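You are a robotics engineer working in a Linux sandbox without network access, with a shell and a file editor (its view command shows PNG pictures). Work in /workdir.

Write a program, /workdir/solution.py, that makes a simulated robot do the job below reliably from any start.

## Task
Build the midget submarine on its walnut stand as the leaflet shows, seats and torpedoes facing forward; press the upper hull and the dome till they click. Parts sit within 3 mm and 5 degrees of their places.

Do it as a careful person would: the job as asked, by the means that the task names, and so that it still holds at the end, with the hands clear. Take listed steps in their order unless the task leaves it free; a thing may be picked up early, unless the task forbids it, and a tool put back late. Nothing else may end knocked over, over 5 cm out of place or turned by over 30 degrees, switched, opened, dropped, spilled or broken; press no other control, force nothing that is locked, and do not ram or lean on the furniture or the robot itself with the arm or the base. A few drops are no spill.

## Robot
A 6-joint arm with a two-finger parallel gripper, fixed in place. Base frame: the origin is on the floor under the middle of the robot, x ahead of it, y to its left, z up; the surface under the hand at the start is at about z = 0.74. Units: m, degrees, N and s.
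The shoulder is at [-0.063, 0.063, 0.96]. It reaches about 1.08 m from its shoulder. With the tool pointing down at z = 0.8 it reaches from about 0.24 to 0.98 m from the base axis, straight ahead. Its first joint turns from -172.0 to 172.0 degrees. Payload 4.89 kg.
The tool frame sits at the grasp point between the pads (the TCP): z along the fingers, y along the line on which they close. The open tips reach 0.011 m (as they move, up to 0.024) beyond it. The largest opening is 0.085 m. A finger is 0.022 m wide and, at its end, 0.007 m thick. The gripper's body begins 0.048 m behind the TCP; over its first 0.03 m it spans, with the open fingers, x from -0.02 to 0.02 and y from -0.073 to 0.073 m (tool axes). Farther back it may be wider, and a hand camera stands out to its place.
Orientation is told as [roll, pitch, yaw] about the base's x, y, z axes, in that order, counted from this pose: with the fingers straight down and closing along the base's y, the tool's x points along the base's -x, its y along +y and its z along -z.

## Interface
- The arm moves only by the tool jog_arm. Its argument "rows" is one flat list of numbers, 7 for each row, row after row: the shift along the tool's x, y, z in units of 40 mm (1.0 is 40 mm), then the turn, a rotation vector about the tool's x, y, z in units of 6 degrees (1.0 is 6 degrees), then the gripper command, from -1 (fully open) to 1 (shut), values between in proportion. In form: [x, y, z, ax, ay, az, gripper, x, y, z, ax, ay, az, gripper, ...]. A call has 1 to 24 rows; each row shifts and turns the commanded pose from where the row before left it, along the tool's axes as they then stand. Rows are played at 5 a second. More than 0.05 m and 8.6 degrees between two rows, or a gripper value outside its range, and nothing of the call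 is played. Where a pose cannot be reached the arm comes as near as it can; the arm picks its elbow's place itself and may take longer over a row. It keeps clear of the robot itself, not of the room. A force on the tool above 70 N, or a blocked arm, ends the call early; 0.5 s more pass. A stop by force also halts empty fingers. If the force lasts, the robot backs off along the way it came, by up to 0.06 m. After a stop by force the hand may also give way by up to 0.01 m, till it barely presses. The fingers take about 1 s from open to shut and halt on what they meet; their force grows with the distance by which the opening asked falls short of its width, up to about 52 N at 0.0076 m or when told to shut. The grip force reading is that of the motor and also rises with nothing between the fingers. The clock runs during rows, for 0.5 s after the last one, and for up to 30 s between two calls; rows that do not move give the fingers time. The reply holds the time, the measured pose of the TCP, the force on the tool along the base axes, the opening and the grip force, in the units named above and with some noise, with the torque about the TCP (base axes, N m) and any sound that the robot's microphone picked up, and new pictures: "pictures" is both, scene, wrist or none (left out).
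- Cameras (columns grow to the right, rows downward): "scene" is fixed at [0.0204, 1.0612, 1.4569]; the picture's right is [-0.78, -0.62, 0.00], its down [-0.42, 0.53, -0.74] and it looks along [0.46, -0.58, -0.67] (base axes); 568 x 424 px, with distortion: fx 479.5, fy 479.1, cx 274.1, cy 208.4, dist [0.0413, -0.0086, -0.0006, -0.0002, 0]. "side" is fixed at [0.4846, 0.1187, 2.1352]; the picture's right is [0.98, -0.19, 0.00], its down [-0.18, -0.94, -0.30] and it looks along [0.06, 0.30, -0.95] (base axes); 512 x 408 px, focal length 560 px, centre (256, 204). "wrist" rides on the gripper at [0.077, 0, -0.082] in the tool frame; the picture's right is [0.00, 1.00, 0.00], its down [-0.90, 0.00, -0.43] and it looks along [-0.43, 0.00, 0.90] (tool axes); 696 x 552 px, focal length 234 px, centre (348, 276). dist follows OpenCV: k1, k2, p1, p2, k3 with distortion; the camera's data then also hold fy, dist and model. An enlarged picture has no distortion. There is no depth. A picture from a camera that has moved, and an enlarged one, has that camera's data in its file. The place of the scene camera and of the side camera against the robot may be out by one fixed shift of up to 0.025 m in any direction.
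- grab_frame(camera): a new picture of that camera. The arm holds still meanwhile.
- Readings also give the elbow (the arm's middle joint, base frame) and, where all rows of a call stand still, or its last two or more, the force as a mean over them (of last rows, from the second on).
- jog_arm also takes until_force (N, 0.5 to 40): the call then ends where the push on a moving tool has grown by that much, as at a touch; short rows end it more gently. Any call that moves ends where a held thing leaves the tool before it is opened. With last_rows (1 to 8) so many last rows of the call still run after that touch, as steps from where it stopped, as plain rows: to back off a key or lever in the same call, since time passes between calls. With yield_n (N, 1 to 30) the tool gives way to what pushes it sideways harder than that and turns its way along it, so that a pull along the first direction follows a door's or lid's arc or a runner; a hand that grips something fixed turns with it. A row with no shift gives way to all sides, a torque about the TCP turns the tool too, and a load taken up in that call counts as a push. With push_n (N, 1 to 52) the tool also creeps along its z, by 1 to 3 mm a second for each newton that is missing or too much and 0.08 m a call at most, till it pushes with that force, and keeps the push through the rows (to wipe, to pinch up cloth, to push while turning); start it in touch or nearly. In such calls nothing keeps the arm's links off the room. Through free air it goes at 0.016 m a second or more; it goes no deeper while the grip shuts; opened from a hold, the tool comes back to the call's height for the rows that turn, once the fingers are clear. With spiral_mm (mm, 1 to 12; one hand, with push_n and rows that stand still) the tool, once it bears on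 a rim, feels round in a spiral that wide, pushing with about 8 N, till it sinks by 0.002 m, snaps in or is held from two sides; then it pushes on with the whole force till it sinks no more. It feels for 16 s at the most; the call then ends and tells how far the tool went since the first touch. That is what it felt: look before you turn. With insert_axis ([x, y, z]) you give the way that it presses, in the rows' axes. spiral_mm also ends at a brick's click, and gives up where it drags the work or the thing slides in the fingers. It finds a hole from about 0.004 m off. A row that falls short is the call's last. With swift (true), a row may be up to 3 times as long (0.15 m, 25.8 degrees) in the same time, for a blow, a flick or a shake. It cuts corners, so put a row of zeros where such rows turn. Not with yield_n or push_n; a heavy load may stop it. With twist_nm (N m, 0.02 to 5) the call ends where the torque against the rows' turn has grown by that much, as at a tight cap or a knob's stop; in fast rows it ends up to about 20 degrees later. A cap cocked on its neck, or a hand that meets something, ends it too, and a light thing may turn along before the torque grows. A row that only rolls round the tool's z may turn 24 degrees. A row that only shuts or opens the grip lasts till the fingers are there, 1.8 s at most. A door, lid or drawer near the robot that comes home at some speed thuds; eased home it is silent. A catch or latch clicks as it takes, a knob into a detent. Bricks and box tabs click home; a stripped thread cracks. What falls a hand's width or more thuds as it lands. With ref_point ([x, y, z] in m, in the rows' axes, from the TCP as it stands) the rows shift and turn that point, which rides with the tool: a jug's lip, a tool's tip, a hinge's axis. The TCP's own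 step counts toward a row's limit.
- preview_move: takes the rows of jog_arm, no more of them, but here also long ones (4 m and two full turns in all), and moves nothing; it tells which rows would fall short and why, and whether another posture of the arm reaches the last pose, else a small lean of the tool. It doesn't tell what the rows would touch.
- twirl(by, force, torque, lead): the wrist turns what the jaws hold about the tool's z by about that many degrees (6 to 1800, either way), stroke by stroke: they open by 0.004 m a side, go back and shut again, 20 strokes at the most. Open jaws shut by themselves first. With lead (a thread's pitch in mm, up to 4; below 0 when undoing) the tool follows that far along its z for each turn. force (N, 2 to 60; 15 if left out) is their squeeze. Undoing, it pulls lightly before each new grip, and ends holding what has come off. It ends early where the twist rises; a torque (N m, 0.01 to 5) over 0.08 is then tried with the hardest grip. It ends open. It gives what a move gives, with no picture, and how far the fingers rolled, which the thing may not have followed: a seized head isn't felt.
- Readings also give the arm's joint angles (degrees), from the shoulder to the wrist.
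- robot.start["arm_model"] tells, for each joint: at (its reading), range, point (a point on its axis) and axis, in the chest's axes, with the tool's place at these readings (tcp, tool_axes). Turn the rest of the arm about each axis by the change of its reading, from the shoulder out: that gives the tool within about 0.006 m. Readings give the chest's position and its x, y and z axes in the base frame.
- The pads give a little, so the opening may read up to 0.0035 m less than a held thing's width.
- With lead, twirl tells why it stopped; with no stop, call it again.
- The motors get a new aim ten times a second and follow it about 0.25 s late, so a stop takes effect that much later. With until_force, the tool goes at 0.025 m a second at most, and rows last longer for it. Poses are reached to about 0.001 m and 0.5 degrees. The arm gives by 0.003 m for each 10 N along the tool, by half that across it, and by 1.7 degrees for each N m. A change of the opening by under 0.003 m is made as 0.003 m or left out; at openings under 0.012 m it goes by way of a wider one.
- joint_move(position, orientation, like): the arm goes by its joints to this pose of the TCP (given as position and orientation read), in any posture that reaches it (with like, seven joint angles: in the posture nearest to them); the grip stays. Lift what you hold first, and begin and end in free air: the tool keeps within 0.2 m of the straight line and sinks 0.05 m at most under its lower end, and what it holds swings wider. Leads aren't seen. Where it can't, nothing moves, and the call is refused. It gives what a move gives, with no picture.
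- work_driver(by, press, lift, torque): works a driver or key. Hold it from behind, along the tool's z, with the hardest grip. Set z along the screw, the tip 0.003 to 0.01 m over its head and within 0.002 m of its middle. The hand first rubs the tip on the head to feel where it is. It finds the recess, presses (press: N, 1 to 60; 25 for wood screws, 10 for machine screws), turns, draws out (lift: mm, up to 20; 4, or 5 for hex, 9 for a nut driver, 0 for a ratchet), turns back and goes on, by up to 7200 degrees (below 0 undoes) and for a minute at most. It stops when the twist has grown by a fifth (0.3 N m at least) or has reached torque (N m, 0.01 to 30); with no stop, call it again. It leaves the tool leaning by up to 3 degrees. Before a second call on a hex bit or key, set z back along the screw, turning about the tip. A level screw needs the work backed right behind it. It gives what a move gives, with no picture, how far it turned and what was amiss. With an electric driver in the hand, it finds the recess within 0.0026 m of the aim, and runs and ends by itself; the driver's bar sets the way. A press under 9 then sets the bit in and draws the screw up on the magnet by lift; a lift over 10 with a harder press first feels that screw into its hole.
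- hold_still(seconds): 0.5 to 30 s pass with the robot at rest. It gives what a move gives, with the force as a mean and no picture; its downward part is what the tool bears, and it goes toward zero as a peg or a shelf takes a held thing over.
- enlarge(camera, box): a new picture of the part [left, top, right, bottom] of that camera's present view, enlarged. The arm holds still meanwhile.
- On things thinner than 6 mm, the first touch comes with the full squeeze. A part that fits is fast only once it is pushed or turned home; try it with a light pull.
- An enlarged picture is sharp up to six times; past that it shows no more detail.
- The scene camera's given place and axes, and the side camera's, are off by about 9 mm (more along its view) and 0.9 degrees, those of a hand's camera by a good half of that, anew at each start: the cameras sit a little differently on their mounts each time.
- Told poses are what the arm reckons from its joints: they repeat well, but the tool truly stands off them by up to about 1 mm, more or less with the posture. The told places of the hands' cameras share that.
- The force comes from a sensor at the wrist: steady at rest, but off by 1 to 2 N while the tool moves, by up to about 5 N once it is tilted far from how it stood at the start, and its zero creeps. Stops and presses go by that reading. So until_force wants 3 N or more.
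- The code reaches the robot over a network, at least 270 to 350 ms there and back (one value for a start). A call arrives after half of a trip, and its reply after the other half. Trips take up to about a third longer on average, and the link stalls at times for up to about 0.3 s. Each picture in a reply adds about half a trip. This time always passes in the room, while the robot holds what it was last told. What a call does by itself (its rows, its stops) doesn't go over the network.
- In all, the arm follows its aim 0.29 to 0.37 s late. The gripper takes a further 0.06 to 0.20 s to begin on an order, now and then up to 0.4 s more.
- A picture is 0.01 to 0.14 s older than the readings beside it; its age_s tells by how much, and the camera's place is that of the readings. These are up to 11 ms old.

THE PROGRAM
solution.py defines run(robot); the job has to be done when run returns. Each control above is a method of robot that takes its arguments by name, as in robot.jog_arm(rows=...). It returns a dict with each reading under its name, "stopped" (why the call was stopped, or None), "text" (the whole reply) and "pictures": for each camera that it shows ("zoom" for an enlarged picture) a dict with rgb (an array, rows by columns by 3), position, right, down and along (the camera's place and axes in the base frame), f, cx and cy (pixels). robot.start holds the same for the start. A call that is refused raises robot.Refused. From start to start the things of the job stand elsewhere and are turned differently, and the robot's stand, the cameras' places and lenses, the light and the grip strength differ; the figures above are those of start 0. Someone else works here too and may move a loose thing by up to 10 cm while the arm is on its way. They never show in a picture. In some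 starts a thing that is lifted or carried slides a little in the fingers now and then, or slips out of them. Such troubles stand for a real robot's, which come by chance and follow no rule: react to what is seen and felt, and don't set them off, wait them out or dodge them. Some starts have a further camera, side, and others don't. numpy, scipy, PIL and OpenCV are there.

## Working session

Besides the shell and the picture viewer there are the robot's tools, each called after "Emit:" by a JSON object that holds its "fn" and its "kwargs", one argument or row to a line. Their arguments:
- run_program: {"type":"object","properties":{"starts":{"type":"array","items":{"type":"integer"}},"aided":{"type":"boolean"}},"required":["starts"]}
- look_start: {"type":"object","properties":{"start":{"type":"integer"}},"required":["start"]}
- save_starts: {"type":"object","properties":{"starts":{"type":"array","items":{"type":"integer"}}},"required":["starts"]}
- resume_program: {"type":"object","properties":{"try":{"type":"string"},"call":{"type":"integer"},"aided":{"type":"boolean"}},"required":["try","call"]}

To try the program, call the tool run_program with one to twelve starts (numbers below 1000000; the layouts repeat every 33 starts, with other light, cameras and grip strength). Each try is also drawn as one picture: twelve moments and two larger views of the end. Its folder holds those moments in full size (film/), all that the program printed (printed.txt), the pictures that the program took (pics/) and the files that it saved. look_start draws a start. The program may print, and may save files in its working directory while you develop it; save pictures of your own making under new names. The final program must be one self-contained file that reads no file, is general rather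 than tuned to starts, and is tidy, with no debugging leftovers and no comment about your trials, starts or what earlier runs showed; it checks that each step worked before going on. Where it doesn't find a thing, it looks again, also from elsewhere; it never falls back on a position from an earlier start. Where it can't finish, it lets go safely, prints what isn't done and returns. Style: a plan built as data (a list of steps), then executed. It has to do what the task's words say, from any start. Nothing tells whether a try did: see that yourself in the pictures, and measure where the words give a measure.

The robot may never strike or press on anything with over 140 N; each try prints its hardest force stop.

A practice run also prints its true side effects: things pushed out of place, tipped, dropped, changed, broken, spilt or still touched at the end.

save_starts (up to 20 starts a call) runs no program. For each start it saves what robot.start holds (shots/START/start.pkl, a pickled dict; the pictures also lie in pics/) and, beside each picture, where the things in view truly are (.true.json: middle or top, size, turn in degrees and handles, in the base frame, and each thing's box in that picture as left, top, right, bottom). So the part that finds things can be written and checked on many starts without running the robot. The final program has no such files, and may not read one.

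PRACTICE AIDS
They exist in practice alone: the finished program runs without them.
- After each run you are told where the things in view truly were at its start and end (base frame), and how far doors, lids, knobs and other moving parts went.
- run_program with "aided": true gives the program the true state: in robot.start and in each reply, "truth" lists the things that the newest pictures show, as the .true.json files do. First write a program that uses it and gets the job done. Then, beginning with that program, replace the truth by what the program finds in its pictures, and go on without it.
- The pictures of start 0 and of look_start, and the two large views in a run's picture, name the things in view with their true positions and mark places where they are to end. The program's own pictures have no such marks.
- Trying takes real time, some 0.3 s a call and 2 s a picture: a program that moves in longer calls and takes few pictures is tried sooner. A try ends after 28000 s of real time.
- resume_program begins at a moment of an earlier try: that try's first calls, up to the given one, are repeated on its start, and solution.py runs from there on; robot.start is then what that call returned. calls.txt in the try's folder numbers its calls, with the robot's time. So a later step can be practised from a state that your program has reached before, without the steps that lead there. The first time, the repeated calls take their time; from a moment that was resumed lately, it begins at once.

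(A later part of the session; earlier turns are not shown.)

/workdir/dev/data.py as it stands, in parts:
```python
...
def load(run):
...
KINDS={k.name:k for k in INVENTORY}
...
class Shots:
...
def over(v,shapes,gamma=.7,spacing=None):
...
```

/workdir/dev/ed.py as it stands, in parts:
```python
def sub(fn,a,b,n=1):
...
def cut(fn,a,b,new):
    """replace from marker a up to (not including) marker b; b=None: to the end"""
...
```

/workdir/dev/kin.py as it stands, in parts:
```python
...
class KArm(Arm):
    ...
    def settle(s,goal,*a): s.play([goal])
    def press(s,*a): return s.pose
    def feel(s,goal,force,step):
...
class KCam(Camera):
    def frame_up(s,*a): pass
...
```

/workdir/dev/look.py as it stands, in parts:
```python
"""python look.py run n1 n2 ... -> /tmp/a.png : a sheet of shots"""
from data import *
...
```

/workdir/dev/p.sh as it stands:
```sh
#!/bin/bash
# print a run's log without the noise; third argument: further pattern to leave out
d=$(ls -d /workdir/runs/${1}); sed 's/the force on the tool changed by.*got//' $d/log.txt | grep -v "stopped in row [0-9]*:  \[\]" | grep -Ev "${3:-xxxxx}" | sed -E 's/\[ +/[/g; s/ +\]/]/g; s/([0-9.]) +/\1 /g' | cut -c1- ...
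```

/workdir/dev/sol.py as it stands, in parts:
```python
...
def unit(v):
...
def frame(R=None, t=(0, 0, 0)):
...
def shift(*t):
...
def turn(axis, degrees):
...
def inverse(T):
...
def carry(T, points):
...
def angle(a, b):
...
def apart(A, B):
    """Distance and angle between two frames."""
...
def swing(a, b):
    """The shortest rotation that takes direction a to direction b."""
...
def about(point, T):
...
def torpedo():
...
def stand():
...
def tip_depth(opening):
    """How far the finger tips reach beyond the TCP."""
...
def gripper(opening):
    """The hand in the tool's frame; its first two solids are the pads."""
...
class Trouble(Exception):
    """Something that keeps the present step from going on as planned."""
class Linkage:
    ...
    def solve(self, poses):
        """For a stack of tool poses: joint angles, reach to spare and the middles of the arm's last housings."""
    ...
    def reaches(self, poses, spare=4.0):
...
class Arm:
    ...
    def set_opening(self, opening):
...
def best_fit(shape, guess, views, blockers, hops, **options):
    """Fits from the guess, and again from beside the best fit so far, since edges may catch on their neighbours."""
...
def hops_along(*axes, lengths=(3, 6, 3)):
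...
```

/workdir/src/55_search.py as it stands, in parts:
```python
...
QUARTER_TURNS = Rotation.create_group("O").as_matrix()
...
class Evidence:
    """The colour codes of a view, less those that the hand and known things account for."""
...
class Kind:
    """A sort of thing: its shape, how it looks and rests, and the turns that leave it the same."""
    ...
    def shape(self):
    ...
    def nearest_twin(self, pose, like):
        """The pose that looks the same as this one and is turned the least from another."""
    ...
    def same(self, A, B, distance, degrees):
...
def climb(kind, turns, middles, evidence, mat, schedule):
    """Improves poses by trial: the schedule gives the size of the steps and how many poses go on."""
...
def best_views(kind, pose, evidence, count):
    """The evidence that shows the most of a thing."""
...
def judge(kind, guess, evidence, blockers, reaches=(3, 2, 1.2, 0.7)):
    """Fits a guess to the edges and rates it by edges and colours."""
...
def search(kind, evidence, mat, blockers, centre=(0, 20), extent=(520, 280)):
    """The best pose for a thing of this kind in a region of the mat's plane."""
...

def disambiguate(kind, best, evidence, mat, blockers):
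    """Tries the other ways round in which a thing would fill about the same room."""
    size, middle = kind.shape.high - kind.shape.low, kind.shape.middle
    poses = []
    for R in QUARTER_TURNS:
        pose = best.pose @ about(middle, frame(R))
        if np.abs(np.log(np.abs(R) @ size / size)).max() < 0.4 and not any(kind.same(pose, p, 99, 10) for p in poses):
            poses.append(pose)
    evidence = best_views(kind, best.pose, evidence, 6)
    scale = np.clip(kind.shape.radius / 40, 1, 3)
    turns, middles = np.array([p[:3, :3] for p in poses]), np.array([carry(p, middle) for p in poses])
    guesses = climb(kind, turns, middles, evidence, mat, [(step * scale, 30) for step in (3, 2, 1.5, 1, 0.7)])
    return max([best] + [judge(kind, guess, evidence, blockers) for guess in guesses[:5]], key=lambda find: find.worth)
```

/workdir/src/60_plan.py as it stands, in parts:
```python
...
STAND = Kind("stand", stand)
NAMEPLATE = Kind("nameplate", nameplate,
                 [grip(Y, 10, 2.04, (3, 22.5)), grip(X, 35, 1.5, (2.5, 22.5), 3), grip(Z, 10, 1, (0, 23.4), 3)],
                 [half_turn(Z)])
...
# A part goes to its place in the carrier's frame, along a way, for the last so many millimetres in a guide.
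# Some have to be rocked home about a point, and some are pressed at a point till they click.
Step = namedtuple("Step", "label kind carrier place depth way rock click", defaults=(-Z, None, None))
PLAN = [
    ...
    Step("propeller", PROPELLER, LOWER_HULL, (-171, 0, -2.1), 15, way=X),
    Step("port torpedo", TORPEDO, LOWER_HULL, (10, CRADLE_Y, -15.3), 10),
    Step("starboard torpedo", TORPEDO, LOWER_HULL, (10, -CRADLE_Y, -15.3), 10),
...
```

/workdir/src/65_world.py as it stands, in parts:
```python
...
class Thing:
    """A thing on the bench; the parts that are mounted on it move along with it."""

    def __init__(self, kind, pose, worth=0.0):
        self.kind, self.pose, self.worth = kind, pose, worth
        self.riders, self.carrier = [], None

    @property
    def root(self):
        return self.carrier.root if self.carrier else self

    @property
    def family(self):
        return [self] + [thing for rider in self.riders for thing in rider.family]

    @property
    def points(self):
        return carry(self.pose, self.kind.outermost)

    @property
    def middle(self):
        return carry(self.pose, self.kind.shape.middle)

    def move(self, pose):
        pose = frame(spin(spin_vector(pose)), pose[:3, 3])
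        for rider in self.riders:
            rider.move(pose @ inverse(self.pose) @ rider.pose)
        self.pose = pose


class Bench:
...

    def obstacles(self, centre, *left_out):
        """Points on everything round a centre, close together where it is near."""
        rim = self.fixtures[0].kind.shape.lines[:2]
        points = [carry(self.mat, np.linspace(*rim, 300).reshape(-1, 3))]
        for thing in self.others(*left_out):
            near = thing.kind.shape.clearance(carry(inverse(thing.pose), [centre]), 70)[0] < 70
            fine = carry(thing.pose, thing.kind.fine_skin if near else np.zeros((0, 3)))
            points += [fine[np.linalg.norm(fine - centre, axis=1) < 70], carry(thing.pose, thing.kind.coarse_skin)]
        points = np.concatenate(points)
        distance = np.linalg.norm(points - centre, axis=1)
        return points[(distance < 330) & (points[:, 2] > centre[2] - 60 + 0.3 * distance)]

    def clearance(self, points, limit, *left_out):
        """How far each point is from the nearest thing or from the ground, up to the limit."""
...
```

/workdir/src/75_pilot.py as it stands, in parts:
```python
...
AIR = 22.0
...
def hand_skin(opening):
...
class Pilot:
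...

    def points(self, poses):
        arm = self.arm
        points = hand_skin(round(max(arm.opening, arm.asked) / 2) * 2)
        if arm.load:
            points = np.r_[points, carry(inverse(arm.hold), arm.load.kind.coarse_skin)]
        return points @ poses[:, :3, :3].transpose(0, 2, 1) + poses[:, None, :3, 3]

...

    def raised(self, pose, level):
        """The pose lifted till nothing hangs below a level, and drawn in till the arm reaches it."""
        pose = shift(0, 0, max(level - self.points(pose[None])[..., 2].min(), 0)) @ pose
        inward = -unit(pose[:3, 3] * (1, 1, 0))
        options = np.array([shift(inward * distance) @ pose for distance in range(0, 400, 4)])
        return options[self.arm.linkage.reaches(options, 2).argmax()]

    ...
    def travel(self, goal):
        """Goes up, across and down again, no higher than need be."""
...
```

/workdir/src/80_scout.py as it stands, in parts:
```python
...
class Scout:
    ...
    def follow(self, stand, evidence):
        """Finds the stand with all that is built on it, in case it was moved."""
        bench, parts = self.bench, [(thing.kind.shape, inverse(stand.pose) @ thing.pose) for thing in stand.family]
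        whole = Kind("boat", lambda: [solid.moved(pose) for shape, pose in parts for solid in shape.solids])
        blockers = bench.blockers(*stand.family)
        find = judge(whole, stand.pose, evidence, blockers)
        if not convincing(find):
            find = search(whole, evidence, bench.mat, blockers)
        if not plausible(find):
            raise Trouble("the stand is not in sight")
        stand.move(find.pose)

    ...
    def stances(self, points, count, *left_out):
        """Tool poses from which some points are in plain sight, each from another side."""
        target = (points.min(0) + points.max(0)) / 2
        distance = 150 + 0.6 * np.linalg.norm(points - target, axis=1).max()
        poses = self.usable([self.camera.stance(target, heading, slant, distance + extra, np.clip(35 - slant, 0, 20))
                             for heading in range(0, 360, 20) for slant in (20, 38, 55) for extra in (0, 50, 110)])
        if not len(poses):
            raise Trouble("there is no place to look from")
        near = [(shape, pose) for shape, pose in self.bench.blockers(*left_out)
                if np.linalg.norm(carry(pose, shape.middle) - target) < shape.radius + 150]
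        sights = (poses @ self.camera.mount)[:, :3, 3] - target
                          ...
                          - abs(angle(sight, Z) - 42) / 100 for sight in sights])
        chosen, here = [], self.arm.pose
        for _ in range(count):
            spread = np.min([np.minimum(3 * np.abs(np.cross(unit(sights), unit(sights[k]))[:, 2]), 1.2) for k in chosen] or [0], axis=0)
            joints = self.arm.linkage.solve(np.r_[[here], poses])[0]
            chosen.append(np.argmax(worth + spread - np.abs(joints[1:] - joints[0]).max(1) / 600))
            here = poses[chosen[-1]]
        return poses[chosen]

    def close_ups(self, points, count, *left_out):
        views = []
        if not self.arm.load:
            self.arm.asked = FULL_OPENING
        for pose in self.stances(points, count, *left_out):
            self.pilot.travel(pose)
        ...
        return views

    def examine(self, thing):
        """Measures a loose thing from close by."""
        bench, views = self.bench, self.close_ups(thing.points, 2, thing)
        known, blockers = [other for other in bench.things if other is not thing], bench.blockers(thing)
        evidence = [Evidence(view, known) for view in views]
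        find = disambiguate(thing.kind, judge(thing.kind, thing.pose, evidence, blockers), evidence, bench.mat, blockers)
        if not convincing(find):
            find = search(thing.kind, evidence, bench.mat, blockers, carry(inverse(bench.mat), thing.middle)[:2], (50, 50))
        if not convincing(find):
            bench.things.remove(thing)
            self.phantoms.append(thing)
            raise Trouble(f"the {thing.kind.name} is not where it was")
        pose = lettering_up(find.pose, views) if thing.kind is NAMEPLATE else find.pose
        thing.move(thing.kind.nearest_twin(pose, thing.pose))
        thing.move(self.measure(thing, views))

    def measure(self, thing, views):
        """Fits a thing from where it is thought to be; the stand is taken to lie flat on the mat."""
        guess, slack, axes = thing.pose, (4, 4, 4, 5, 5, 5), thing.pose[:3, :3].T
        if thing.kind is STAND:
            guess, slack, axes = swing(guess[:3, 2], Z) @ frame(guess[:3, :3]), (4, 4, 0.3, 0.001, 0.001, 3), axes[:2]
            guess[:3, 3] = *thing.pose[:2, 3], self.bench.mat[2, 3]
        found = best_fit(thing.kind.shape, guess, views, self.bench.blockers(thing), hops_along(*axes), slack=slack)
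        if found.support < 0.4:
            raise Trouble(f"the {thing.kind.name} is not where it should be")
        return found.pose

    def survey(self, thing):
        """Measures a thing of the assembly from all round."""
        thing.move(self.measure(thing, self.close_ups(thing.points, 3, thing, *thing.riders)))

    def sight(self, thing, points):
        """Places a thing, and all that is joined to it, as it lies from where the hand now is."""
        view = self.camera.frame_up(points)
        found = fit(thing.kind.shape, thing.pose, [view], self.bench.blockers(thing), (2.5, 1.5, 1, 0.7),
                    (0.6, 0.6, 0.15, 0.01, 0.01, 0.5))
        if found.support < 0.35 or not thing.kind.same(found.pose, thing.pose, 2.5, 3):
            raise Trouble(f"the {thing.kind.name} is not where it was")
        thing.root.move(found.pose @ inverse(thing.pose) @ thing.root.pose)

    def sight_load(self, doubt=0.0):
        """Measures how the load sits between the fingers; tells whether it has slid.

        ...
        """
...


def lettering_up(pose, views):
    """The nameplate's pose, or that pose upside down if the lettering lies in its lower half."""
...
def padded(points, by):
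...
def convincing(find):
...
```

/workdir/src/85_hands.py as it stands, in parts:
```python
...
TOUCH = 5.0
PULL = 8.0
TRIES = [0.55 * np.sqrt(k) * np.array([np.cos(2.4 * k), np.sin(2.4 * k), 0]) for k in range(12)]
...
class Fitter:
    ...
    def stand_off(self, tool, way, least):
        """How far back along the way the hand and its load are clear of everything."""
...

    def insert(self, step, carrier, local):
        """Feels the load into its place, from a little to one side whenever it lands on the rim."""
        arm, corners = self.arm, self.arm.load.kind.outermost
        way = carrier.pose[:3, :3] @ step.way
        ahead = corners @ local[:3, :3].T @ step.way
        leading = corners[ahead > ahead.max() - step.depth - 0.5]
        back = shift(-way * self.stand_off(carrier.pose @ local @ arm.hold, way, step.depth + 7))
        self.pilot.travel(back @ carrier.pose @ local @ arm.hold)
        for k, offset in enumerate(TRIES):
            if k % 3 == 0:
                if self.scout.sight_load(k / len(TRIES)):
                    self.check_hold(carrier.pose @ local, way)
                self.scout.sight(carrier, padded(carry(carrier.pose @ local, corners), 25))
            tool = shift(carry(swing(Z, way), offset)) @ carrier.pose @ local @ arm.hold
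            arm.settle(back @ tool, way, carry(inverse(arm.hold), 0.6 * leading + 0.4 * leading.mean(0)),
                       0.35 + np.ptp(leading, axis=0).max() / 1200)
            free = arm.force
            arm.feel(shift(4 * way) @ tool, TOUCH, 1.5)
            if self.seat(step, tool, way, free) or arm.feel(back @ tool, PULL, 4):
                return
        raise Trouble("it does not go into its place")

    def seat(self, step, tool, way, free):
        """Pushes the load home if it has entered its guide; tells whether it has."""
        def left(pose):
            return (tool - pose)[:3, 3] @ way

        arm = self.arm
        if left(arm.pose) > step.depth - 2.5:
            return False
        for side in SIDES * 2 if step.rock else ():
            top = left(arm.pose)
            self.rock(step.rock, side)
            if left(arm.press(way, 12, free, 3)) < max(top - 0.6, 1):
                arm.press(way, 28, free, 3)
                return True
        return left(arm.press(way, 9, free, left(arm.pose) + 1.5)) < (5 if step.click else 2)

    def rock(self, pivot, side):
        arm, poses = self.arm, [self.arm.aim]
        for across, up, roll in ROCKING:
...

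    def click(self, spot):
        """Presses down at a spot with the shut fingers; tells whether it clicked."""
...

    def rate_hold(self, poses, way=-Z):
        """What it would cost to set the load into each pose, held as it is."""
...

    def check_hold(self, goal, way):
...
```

```bash
cd /workdir; dev/p.sh 027_start7 230 "xxx" | sed -n '/before fore battery/,$p' | head -60;  dev/p.sh 027_start5 200 "xxx" | sed -n '/before aft seat/,/before fore seat/p' | head -20
```

```text
== checkpoint 214 before fore battery t=455 cpu=87
    measure battery #218: t[0.02 0.03 -0.03] r[0.07 0.01 -0.04] sup 0.78 len 91
TAKE battery final 0 cost 14.9 w 25.2 open 35/35 tilt 29>59 tip [-3.3 -0. 18.3] axis [0. 1. 0.] #218 t=465
    sight battery #220: t[-0.4 0.48 -0.1] r[0. 0.01 -0.36] sup 0.69 len 190
    held: op 25.2 f 35.8
    load #226 t[-0.41 0.18 -0.28] r[0. -0.19 0.] 0.69/109 | t[-1.09 0.18 -0.01] r[0.03 -0.15 0.] 0.69/108 | t[-1.1 0.17 -0.01] r[0.03 -0.2 0.03] 0.69/109 |
== checkpoint 229 before fore battery t=497 cpu=93
    measure battery #233: t[1.17 -0.81 -1.75] r[-0.06 3.63 0.32] sup 0.55 len 252
TAKE battery final 0 cost 13.6 w 25.2 open 35/35 tilt 41>44 tip [-4.4 -0. 16.9] axis [0. 1. 0.] #233 t=506
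    sight battery #235: t[1.43 0.42 0.41] r[-0. -0. 0.04] sup 0.38 len 187
    held: op 25.2 f 35.5
    SLID t[6.47 0.17 0.16] r[0.08 -2.6 0.05] #241 t[0.02 0.09 0.03] r[0. 0.08 0.] 0.37/84 | t[8.81 0.11 -0.02] r[0.05 1.06 0.03] 0.65/83 | t[6.47 0.17 0.16] r[0.08 -2.6 0.05] 0.83/112 |
== checkpoint 244 before fore battery t=536 cpu=99
    measure battery #248: t[1.13 0.15 1.21] r[-5.51 -0.17 0.22] sup 0.47 len 231
TAKE battery final 0 cost 13.9 w 25.2 open 35/35 tilt 44>45 tip [4.4 -0. 16.9] axis [0. 1. 0.] #248 t=544
    sight battery #250: t[0.34 -0.41 -0.02] r[0. 0. 0.02] sup 0.48 len 233
fore battery: the fingers did not close on it
    seek battery 0.93 [-305. -103. 12.] tilt 179
    measure stand #296: t[-0.02 0.24 -0.14] r[-0. -0. 0.01] sup 0.75 len 763
  stock taken t=625 cpu=113
    measure nameplate #304: t[-0.36 0.34 0.08] r[1.59 -0.41 0.08] sup 0.81 len 68
    measure motor #304: t[-0.32 -1.19 -0.32] r[-1.8 0.29 -0.03] sup 0.72 len 257
    measure engine #304: t[-0.12 -0.45 -0.1] r[0.09 -0.23 -0.1] sup 0.69 len 510
    measure battery #304: t[0.13 -0.49 -0.08] r[0.2 -0.22 0.07] sup 0.62 len 330
== checkpoint 304 before fore battery t=639 cpu=122
    measure battery #308: t[0. -0. 0.] r[0. 0. -0.01] sup 0.76 len 214
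TAKE battery final 0 cost 15.5 w 25.2 open 35/35 tilt 44>44 tip [-3.7 -0. 16.2] axis [-0. -1. -0.] #308 t=655
    sight battery #310: t[0.27 -0.12 0.01] r[-0. 0. 0.12] sup 0.85 len 238
    held: op 25.2 f 35.7
    load #315 t[-0.09 -0.12 -0.04] r[0. 0.22 -0.] 0.71/99 | t[-0.08 -0.35 0.] r[-0.07 0.25 -0.56] 0.81/99 | t[-0.08 -0.34 -0.] r[-0.07 0.2 -0.48] 0.93/98 |
== checkpoint 318 before fore battery t=685 cpu=127
    measure battery #322: t[0. 0. 0.] r[0.01 -0.01 0.01] sup 0.76 len 214
TAKE battery final 1 cost 6.7 w 25.2 open 35/31 tilt 44>44 tip [-5.5 -0. 20.2] axis [0. 1. 0.] #322 t=693
    sight battery #325: t[-0.04 0.17 0.21] r[-0.04 -0. -0.] sup 0.82 len 323
    held: op 25.2 f 35.9
    load #330 t[0.02 0.21 0.08] r[0. -0.34 0.] 0.86/128 | t[0.75 0.23 -1.86] r[0.14 -2.38 0.01] 0.84/132 | t[1.01 0.2 -2.26] r[0.06 -3.19 0.05] 0.85/157 |
    sight lower hull #331: t[-0.32 -0.41 0.01] r[0. -0. -0.23] sup 0.75 len 164
  in t[0.13 -0.3 3.92] r[0.12 0.25 -0.16] #333
  press 9 0.2:6 0.2:11 0.1:4 -0.9:-0
  in t[0.23 0.61 4.04] r[-0.23 -0.15 0.3] #340
  press 9 0.3:6 0.3:9 0.3:2
  in t[-0.03 -0.55 4.23] r[-0.16 -0.25 -0.17] #348
  press 9 0.2:5 0.4:7 0.4:10 0.4:5 0.1:1
    load #355 t[0.12 -0. -0.04] r[0. -0.28 -0.] 0.88/126 | t[0.44 0.01 -1.86] r[0.08 -1.36 0.05] 0.84/131 | t[0.47 -0.02 -2.65] r[0.04 -1.73 0.03] 0.88/134 |
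    sight lower hull #356: t[-0.3 -0.14 0.01] r[-0. -0. 0.14] sup 0.65 len 147
  in t[0.3 -0.01 13.49] r[0.26 0.07 0.15] #360
  in t[1.05 -0.5 3.92] r[-0.22 0.27 0.16] #363
  press 9 0.0:5 0.1:10 0.1:3 -0.6:-0
  in t[-0.59 -0.28 3.79] r[0.26 0.07 0.05] #373
  press 9 0.2:7 0.2:9 0.1:2
    load #378 t[-0. 0.02 -0.01] r[0. -0.09 0.] 0.92/127 | t[0.29 -0. -1.63] r[0.06 -0.93 0.01] 0.79/134 | t[1.33 0.01 -1.43] r[0.06 -3.38 0.03] 0.80/159 |
    sight lower hull #379: t[0.11 -0.06 0.01] r[0. -0. -0.03] sup 0.94 len 119
  in t[0.07 -0.01 15.68] r[-0.15 0.08 0.02] #385
  in t[0.23 0.23 15.73] r[0.2 -0.22 0.06] #389
  in t[-0.12 0.11 13.96] r[-0.08 -0.02 0.05] #393
    load #395 t[0.02 -0. -0.05] r[0. -0.08 0.] 0.91/125 | t[0.29 -0.01 -1.69] r[0.06 -0.87 0.01] 0.81/135 | t[1.03 -0. -1.54] r[0.06 -2.61 0.05] 0.81/159 |
    sight lower hull #396: t[-0.11 0.07 0.] r[-0. -0. 0.09] sup 0.92 len 119
  in t[1.58 0.36 3.73] r[-0.15 -0. 0.04] #398
  press 9 0.1:7 0.1:10 -0.0:3
  in t[-0.67 0.09 15.73] r[-0.01 -0. -0.01] #404
== checkpoint 313 before aft seat t=646 cpu=103
    measure seat #317: t[-0.01 0.01 -0.01] r[0.03 0.02 -0.] sup 0.68 len 268
TAKE seat final 1 cost 3.6 w 21.1 open 26/27 tilt 15>14 tip [8.7 0. 16.7] axis [0. -1. -0.] #317 t=658
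    sight seat #319: t[-0.05 0.15 -0.02] r[-0. 0. 0.08] sup 0.63 len 297
aft seat: the fingers met something on their way
    seek tail fin 0.33 [174. 51. 17.] tilt 0
    measure stand #364: t[0.08 0.5 -0.13] r[-0. 0. -0.01] sup 0.67 len 763
  stock taken t=740 cpu=117
== checkpoint 364 before aft seat t=740 cpu=117
    measure seat #368: t[-0. 0.02 -0.] r[0.05 -0.01 -0.04] sup 0.71 len 286
TAKE seat final 1 cost 3.2 w 21.1 open 31/27 tilt 15>15 tip [8.7 0. 16.7] axis [0. -1. -0.] #368 t=749
    sight seat #370: t[-0.36 0.36 0.] r[-0. 0. 0.02] sup 0.68 len 299
    held: op 20.8 f 45.1
    load #376 t[-0.03 0.14 0.04] r[0. 0.66 -0.] 0.70/154 | t[-0.24 0.14 -0.2] r[0.04 0.64 -0.] 0.66/156 | t[-1.04 0.13 -0.28] r[0.03 2.86 0.01] 0.76/156 |
    sight lower hull #377: t[1.01 0.27 -0.11] r[-0. -0. 0.03] sup 0.83 len 627
  in t[-0.94 -0.16 7.64] r[0.05 0.16 -0.14] #379
  press 9 2.1:1 4.1:1 7.0:1 9.0:2 9.3:6 9.2:2
  seated t[-0.64 -0.07 -1.61] r[0.14 -0.04 0.34]
    measure lower hull #391: t[-1.17 -0.43 -1.6] r[-0.03 -0.17 0.07] sup 0.80 len 733
    measure seat #391: t[-0.1 -0.09 0.14] r[-0.13 1.47 -0.33] sup 0.73 len 214
```

```bash
cd /workdir/dev; cat > show.py <<'E'
"""python show.py run n [run n ...]: the fits that end at these shots, drawn over their views"""
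from data import *
ims=[]; A=sys.argv[1:]
for run,n in zip(A[::2],A[1::2]):
    S=Shots(run)
    for f in S.fits:
        if f['views'][-1]==int(n):
            for m in f['views']:
                im=cv2.resize(over(S[m],[(KINDS[f['kind']].shape,f['pose'])]),(464,368),interpolation=cv2.INTER_AREA); cv2.putText(im,'%s %d %s'%(run[4:],m,f['name']),(4,16),0,.6,(255,255,0),2); ims.append(im)
ims+=[0*ims[0]]*(-len(ims)%3); cv2.imwrite('/tmp/a.png',np.vstack([np.hstack(ims[i:i+3]) for i in range(0,len(ims),3)])[...,::-1])
E
python show.py 027_start7 218 027_start7 220 027_start7 233 027_start7 235 027_start5 567 027_start5 569
```

```text
(no output)
```

View /tmp/a.png

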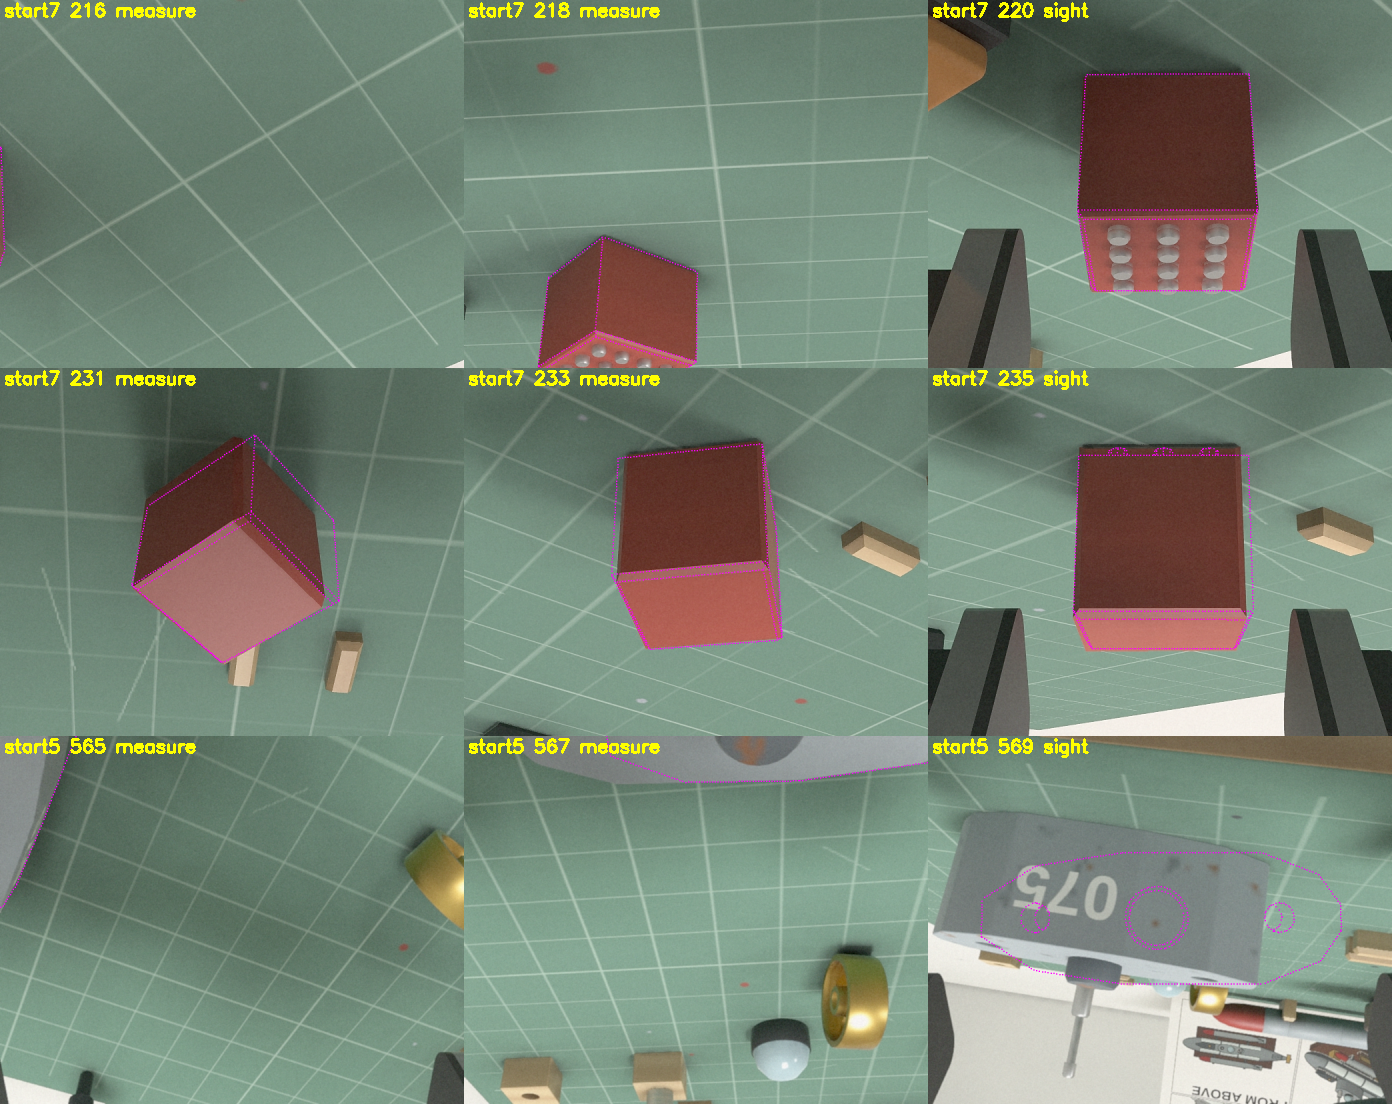

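```bash
cd /workdir/dev; python show.py 027_start7 322 027_start7 325 027_start7 330 027_start7 355 027_start7 395
```

```text
(no output)
```

View /tmp/a.png

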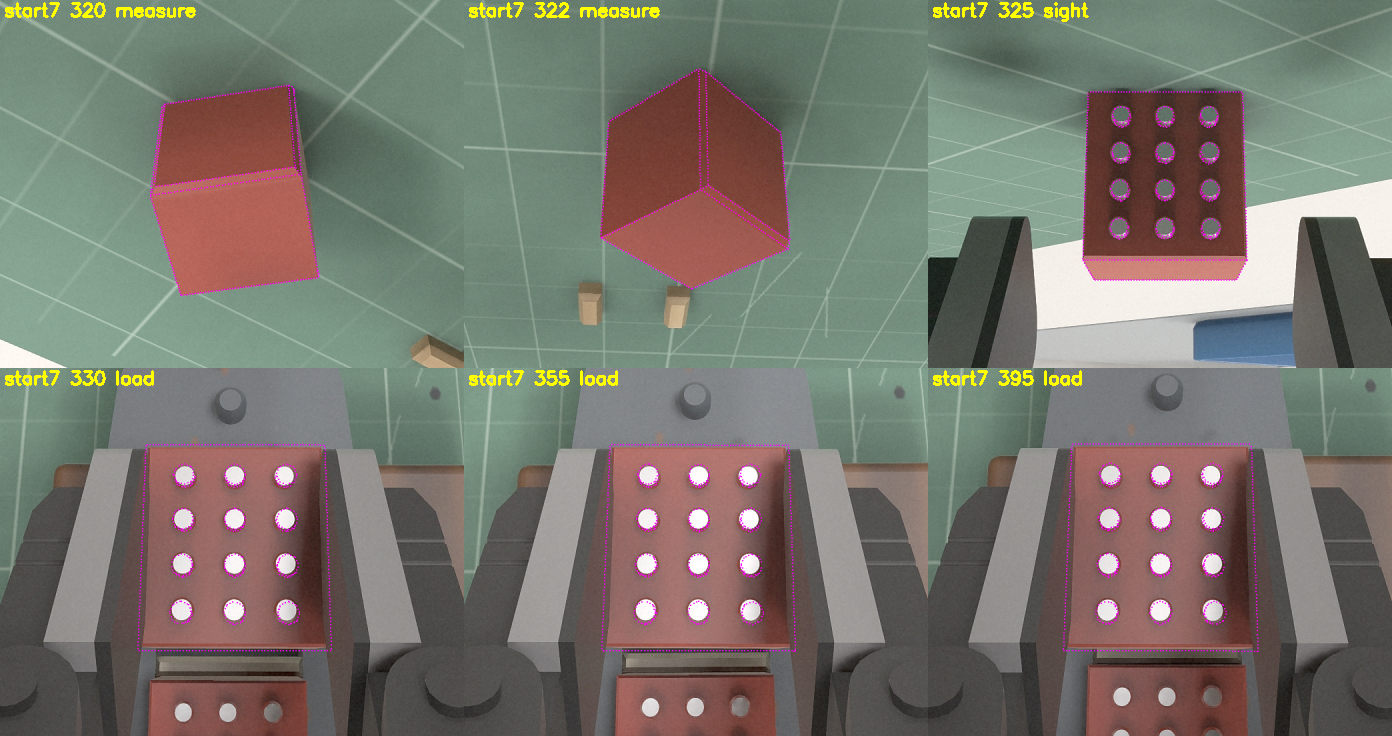

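```bash
cd /workdir/dev; python - <<'E'
from ed import *
# --- world
sub('src/65_world.py','''    @property
    def points(self):
        return carry(self.pose, self.kind.outermost)
''','''    @property
    def whole(self):
        """The thing and all that is mounted on it, as one kind of thing."""
        parts = [(thing.kind.shape, inverse(self.pose) @ thing.pose) for thing in self.family]
        return Kind(self.kind.name, lambda: [solid.moved(pose) for shape, pose in parts for solid in shape.solids])

    @property
    def points(self):
        return carry(self.pose, self.kind.outermost)
''')
sub('src/65_world.py','''    def obstacles(self, centre''','''    def small_parts(self, level):
        """Points on the small things, above a level."""
        points = np.concatenate([carry(thing.pose, thing.kind.coarse_skin) for thing in self.things
                                 if thing.kind.shape.radius < 45] + [np.zeros((0, 3))])
        return points[points[:, 2] > level]

    def obstacles(self, centre''')
# --- pilot
cut('src/75_pilot.py','    def points(self, poses):','    def raised(','''    def opening(self):
        return round(max(self.arm.opening, self.arm.asked) / 2) * 2

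    def points(self, poses, opening=None):
        arm, points = self.arm, hand_skin(opening or self.opening())
        if arm.load:
            points = np.r_[points, carry(inverse(arm.hold), arm.load.kind.coarse_skin)]
        return points @ poses[:, :3, :3].transpose(0, 2, 1) + poses[:, None, :3, 3]

    def gaps(self, poses, limit=AIR, opening=None):
        """For each pose of the tool, the least room round the hand, the load and the arm."""
        points, housings = self.points(poses, opening), self.arm.linkage.solve(poses)[2]
        small = (self.bench.small_parts(points[..., 2].min() - limit) - poses[:, None, :3, 3]) @ poses[:, :3, :3]
        pokes = gripper(opening or self.opening()).clearance(small.reshape(-1, 3), limit).reshape(small.shape[:2])
        return np.min([self.bench.clearance(points, limit).min(1), pokes.min(1, initial=limit),
                       self.bench.clearance(housings, limit + 52).min(1) - 52], axis=0)

''')
s=open('/workdir/src/75_pilot.py').read()
open('/workdir/src/75_pilot.py','w').write(s+'''
    def open_hand(self):
        """Opens the empty hand wide, after raising it to where there is room for that."""
        arm = self.arm
        if not arm.load and arm.asked < FULL_OPENING:
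            poses = np.array([self.raised(arm.pose, self.bench.mat[2, 3] + height) for height in range(0, 300, 20)])
            room = np.min([self.gaps(poses, 15, opening) for opening in (50, 84)], axis=0)
            if apart(pose := poses[room.argmax()], arm.pose)[0] > 1:
                self.travel(pose)
            arm.asked = FULL_OPENING
''')
# --- search
cut('src/55_search.py','def disambiguate(',None,'''def disambiguate(kind, best, evidence, mat, blockers, thorough=False):
    """Tries the other ways round in which a thing would fill about the same room."""
    size, middle = kind.shape.high - kind.shape.low, kind.shape.middle
    poses = []
    for R in QUARTER_TURNS:
        pose = best.pose @ about(middle, frame(R))
        if np.abs(np.log(np.abs(R) @ size / size)).max() < 0.4 and not any(kind.same(pose, p, 99, 10) for p in poses):
            poses.append(pose)
    evidence = best_views(kind, best.pose, evidence, 6)
    scale = np.clip(kind.shape.radius / 40, 1, 3)
    turns, middles = np.array([p[:3, :3] for p in poses]), np.array([carry(p, middle) for p in poses])
    guesses = climb(kind, turns, middles, evidence, mat, [(step * scale, 30) for step in (3, 2, 1.5, 1, 0.7)])
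    guesses = guesses[:5] + poses[1:] * thorough
    return max([best] + [judge(kind, guess, evidence, blockers) for guess in guesses], key=lambda find: find.worth)
''')
# --- scout
cut('src/80_scout.py','        bench, parts = self.bench, [(thing.kind.shape, inverse(stand.pose)','        find = judge(whole','''        bench, whole = self.bench, stand.whole
        blockers = bench.blockers(*stand.family)
''')
sub('src/80_scout.py','''            spread = np.min([np.minimum(3 * np.abs(np.cross(unit(sights), unit(sights[k]))[:, 2]), 1.2) for k in chosen] or [0], axis=0)
''','''            spread = np.min([np.minimum(np.linalg.norm(sides - sides[k], axis=1), 1.35) for k in chosen] or [0], axis=0)
''')
sub('src/80_scout.py','chosen, here = [], self.arm.pose','chosen, here, sides = [], self.arm.pose, unit(sights[:, :2])')
sub('src/80_scout.py','''        if not self.arm.load:
            self.arm.asked = FULL_OPENING
''','''        self.pilot.open_hand()
''')
cut('src/80_scout.py','    def examine(self','    def sight_load(','''    def examine(self, thing):
        """Measures a loose thing from close by, and from all round if it is tipped, unclear or has moved."""
        for count in (2, 4, 4, 4)[angle(thing.pose[:3, 2], Z) > 10 and thing.kind.axle is not X:]:
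            before, views = thing.pose, self.close_ups(thing.points, count, thing)
            find = self.recognise(thing, views)
            pose = lettering_up(find.pose, views) if thing.kind is NAMEPLATE else find.pose
            thing.move(thing.kind.nearest_twin(pose, before))
            if thing.kind.same(pose, before, 10, 181 if count > 2 else 30) and (count > 2 or find.support > 0.55):
                return thing.move(self.measure(thing, views).pose)
        raise Trouble(f"the {thing.kind.name} cannot be made out")

    def recognise(self, thing, views):
        """Finds a loose thing in close-ups of where it was; if it is not there, it is struck from the record."""
        bench, kind = self.bench, thing.kind
        known, blockers = [other for other in bench.things if other is not thing], bench.blockers(thing)
        evidence = [Evidence(view, known) for view in views]
        find = judge(kind, thing.pose, evidence, blockers)
        if not convincing(find):
            find = search(kind, evidence, bench.mat, blockers, carry(inverse(bench.mat), thing.middle)[:2], (50, 50))
        find = disambiguate(kind, find, evidence, bench.mat, blockers, thorough=True)
        if not convincing(find):
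            bench.things.remove(thing)
            self.phantoms.append(thing)
            raise Trouble(f"the {kind.name} is not where it was")
        return find

    def measure(self, thing, views):
        """Fits a thing freely, from where it is thought to be."""
        found = best_fit(thing.kind.shape, thing.pose, views, self.bench.blockers(thing), hops_along(*thing.pose[:3, :3].T),
                         slack=(4, 4, 4, 5, 5, 5))
        if found.support < 0.4:
            raise Trouble(f"the {thing.kind.name} is not where it should be")
        return found

    def confirm(self, part, place, views, odds=0.15):
        """The part's pose: square in its place, unless another one fits better by these odds."""
        square = fit(part.kind.shape, part.kind.nearest_twin(place, part.pose), views, self.bench.blockers(part),
                     (2, 1.5, 1, 0.7), (0.2, 0.2, 0.2, 0.01, 0.01, 0.5))
        free = self.measure(part, views) if square.support < 0.9 - odds else square
        return (square if square.support > max(free.support - odds, 0.4) else free).pose

    def align(self, thing, views):
        """Shifts the stand on the mat till a thing of the assembly, with what is mounted on it, fits the views."""
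        found = best_fit(thing.whole.shape, thing.pose, views, self.bench.blockers(*thing.family),
                         hops_along(*thing.pose[:3, :2].T, lengths=(3,)), slack=(3, 3, 0.01, 0.001, 0.001, 1))
        if found.support < 0.4:
            raise Trouble(f"the {thing.kind.name} is not where it should be")
        thing.root.move(found.pose @ inverse(thing.pose) @ thing.root.pose)

    def survey(self, stand):
        """Measures the stand from all round; it is taken to lie flat on the mat."""
        flat = swing(stand.pose[:3, 2], Z) @ frame(stand.pose[:3, :3])
        stand.move(shift(*stand.pose[:2, 3], self.bench.mat[2, 3]) @ flat)
        self.align(stand, self.close_ups(stand.points, 3, *stand.family))

    def sight(self, thing, points):
        """Places a thing as it lies from where the hand now is: by its own edges, or by all that is joined to it."""
        for subject, room in ((thing, 0), (thing.root, 60)):
            kind, view = subject.whole if room else thing.kind, self.camera.frame_up(padded(points, room))
            pivot = carry(inverse(subject.pose), points.mean(0))
            found = fit(kind.shape, subject.pose, [view], self.bench.blockers(*subject.family if room else [thing]),
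                        (2.5, 1.5, 1, 0.7), (0.6, 0.6, 0.02 if thing.root.kind is STAND else 0.15, 0.001, 0.001, 0.5), pivot=pivot)
            moved = apart(found.pose @ shift(pivot), subject.pose @ shift(pivot))
            if found.support > 0.42 and found.length > 40 and np.all(np.less(moved, (2.5, 3))):
                return thing.root.move(found.pose @ inverse(subject.pose) @ thing.root.pose)
        raise Trouble(f"the {thing.kind.name} is not where it was")

''')
# --- plan
sub('src/60_plan.py','''# Some have to be rocked home about a point, and some are pressed at a point till they click.
Step = namedtuple("Step", "label kind carrier place depth way rock click", defaults=(-Z, None, None))''','''# Some have to be rocked home about a point, and some are pressed at a point till they click. Those in the
# cradles are only laid in, since a push so far off the keel would heel the boat over.
Step = namedtuple("Step", "label kind carrier place depth way rock click push", defaults=(-Z, None, None, True))''')
sub('src/60_plan.py','-15.3), 10),','-15.3), 10, push=False),',0)
# --- hands
cut('src/85_hands.py','    def insert(self','    def rock(','''    def insert(self, step, carrier, local):
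        """Feels the load into its place, from a little to one side whenever it lands on the rim.

        A load that twice stops at the same depth in its guide is home, too: it has slid in the fingers.
        """
        arm, corners, stops = self.arm, self.arm.load.kind.outermost, []
        way = carrier.pose[:3, :3] @ step.way
        ahead = corners @ local[:3, :3].T @ step.way
        leading = corners[ahead > ahead.max() - step.depth - 0.5]
        back = shift(-way * self.stand_off(carrier.pose @ local @ arm.hold, way, step.depth + 7))
        self.pilot.travel(back @ carrier.pose @ local @ arm.hold)
        for k, offset in enumerate(TRIES):
            if k % 3 == 0:
                if self.scout.sight_load(k / len(TRIES)):
                    self.check_hold(carrier.pose @ local, way)
                self.scout.sight(carrier, padded(carry(carrier.pose @ local, corners), 25))
            tool = shift(carry(swing(Z, way), offset)) @ carrier.pose @ local @ arm.hold
            arm.settle(back @ tool, way, carry(inverse(arm.hold), 0.6 * leading + 0.4 * leading.mean(0)),
                       0.35 + np.ptp(leading, axis=0).max() / 1200)
            short = self.seat(step, tool, way)
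            if short < (5 if step.click else 2) or any(abs(short - stop) < 0.8 for stop in stops):
                return
            stops += [short] * int(short < min(step.depth - 2.5, 7) and not step.rock)
            if arm.feel(back @ tool, PULL, 4):
                return
        raise Trouble("it does not go into its place")

    def seat(self, step, tool, way):
        """Lowers the load and, if it has entered its guide, pushes it home; returns by how much it stays short."""
        def short(pose):
            return (tool - pose)[:3, 3] @ way

        arm, free = self.arm, self.arm.force
        arm.feel(shift(way * (4 if step.push else -0.5)) @ tool, TOUCH, 1.5)
        if short(arm.pose) > step.depth - 2.5 or not step.push:
            return short(arm.pose)
        for side in SIDES * 2 if step.rock else ():
            top = short(arm.pose)
            self.rock(step.rock, side)
            if short(arm.press(way, 12, free, 3)) < max(top - 0.6, 1):
                arm.press(way, 28, free, 3)
                return 0.0
        return short(arm.press(way, 9, free, short(arm.pose) + 1.5))

''')
cut('src/85_hands.py','    def click(self','    def rate_hold(','''    def point_at(self, *spots):
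        """Brings the shut fingers over the easiest of some spots; returns the tool's pose that touches it."""
        arm, over = self.arm, shift(0, 0, 12)
        tools = np.array([spot @ turn(Z, yaw) @ frame(DOWN) @ shift(0, 0, -tip_depth(0))
                          for spot in spots for yaw in (0, 90, 180, 270)])
        joints = arm.linkage.solve(np.r_[[arm.pose], tools])[0]
        room = np.minimum(self.pilot.gaps(tools + over - np.eye(4), 10, 2), self.pilot.gaps(shift(0, 0, 4) @ tools, 10, 2) + 6)
        tool = tools[np.argmax(room + 99 * arm.linkage.reaches(over @ tools) - np.abs(joints[1:] - joints[0]).max(1) / 400)]
        self.pilot.travel(self.pilot.raised(tool, self.bench.top() + 15))
        arm.set_opening(0)
        self.pilot.travel(over @ tool)
        arm.settle(over @ tool, -Z, np.zeros((1, 3)), 0.6)
        return tool

    def click(self, spot):
        """Presses down at a spot till it clicks."""
        arm, tool = self.arm, self.point_at(spot)
        free = arm.force
        if arm.feel(shift(0, 0, -8) @ tool, TOUCH, 1.5):
            arm.press(-Z, 56, free, 8)
        arm.move(shift(0, 0, 25) @ arm.aim, step=12)

    def right(self, hull):
        """Brings a boat that heels over back onto an even keel, by a push on its higher torpedo."""
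        arm, rise = self.arm, hull.pose[2, 1]
        axle = hull.pose @ shift(10, np.sign(rise) * CRADLE_Y, -15.3)
        tool = self.point_at(*(axle @ turn(X, -np.sign(rise) * lean) @ shift(0, 0, 9.08) for lean in (20, 32)))
        arm.feel(shift(0, 0, -(CRADLE_Y + 6) * abs(rise)) @ tool, 20, 1)
        arm.move(arm.aim @ shift(0, 0, -20), step=10)

''')
sub('src/85_hands.py','self.pilot.gaps(tools + over - np.eye(4), 10, 2)','self.pilot.gaps(over @ tools, 10, 2)')
sub('src/65_world.py','''    def small_parts(self''','''    def top(self):
        return max(thing.points[:, 2].max() for thing in self.things)

    def small_parts(self''')
E
cat ../src/90_build.py | sed -n 18,62p >/dev/null
```

```text
(no output)
```

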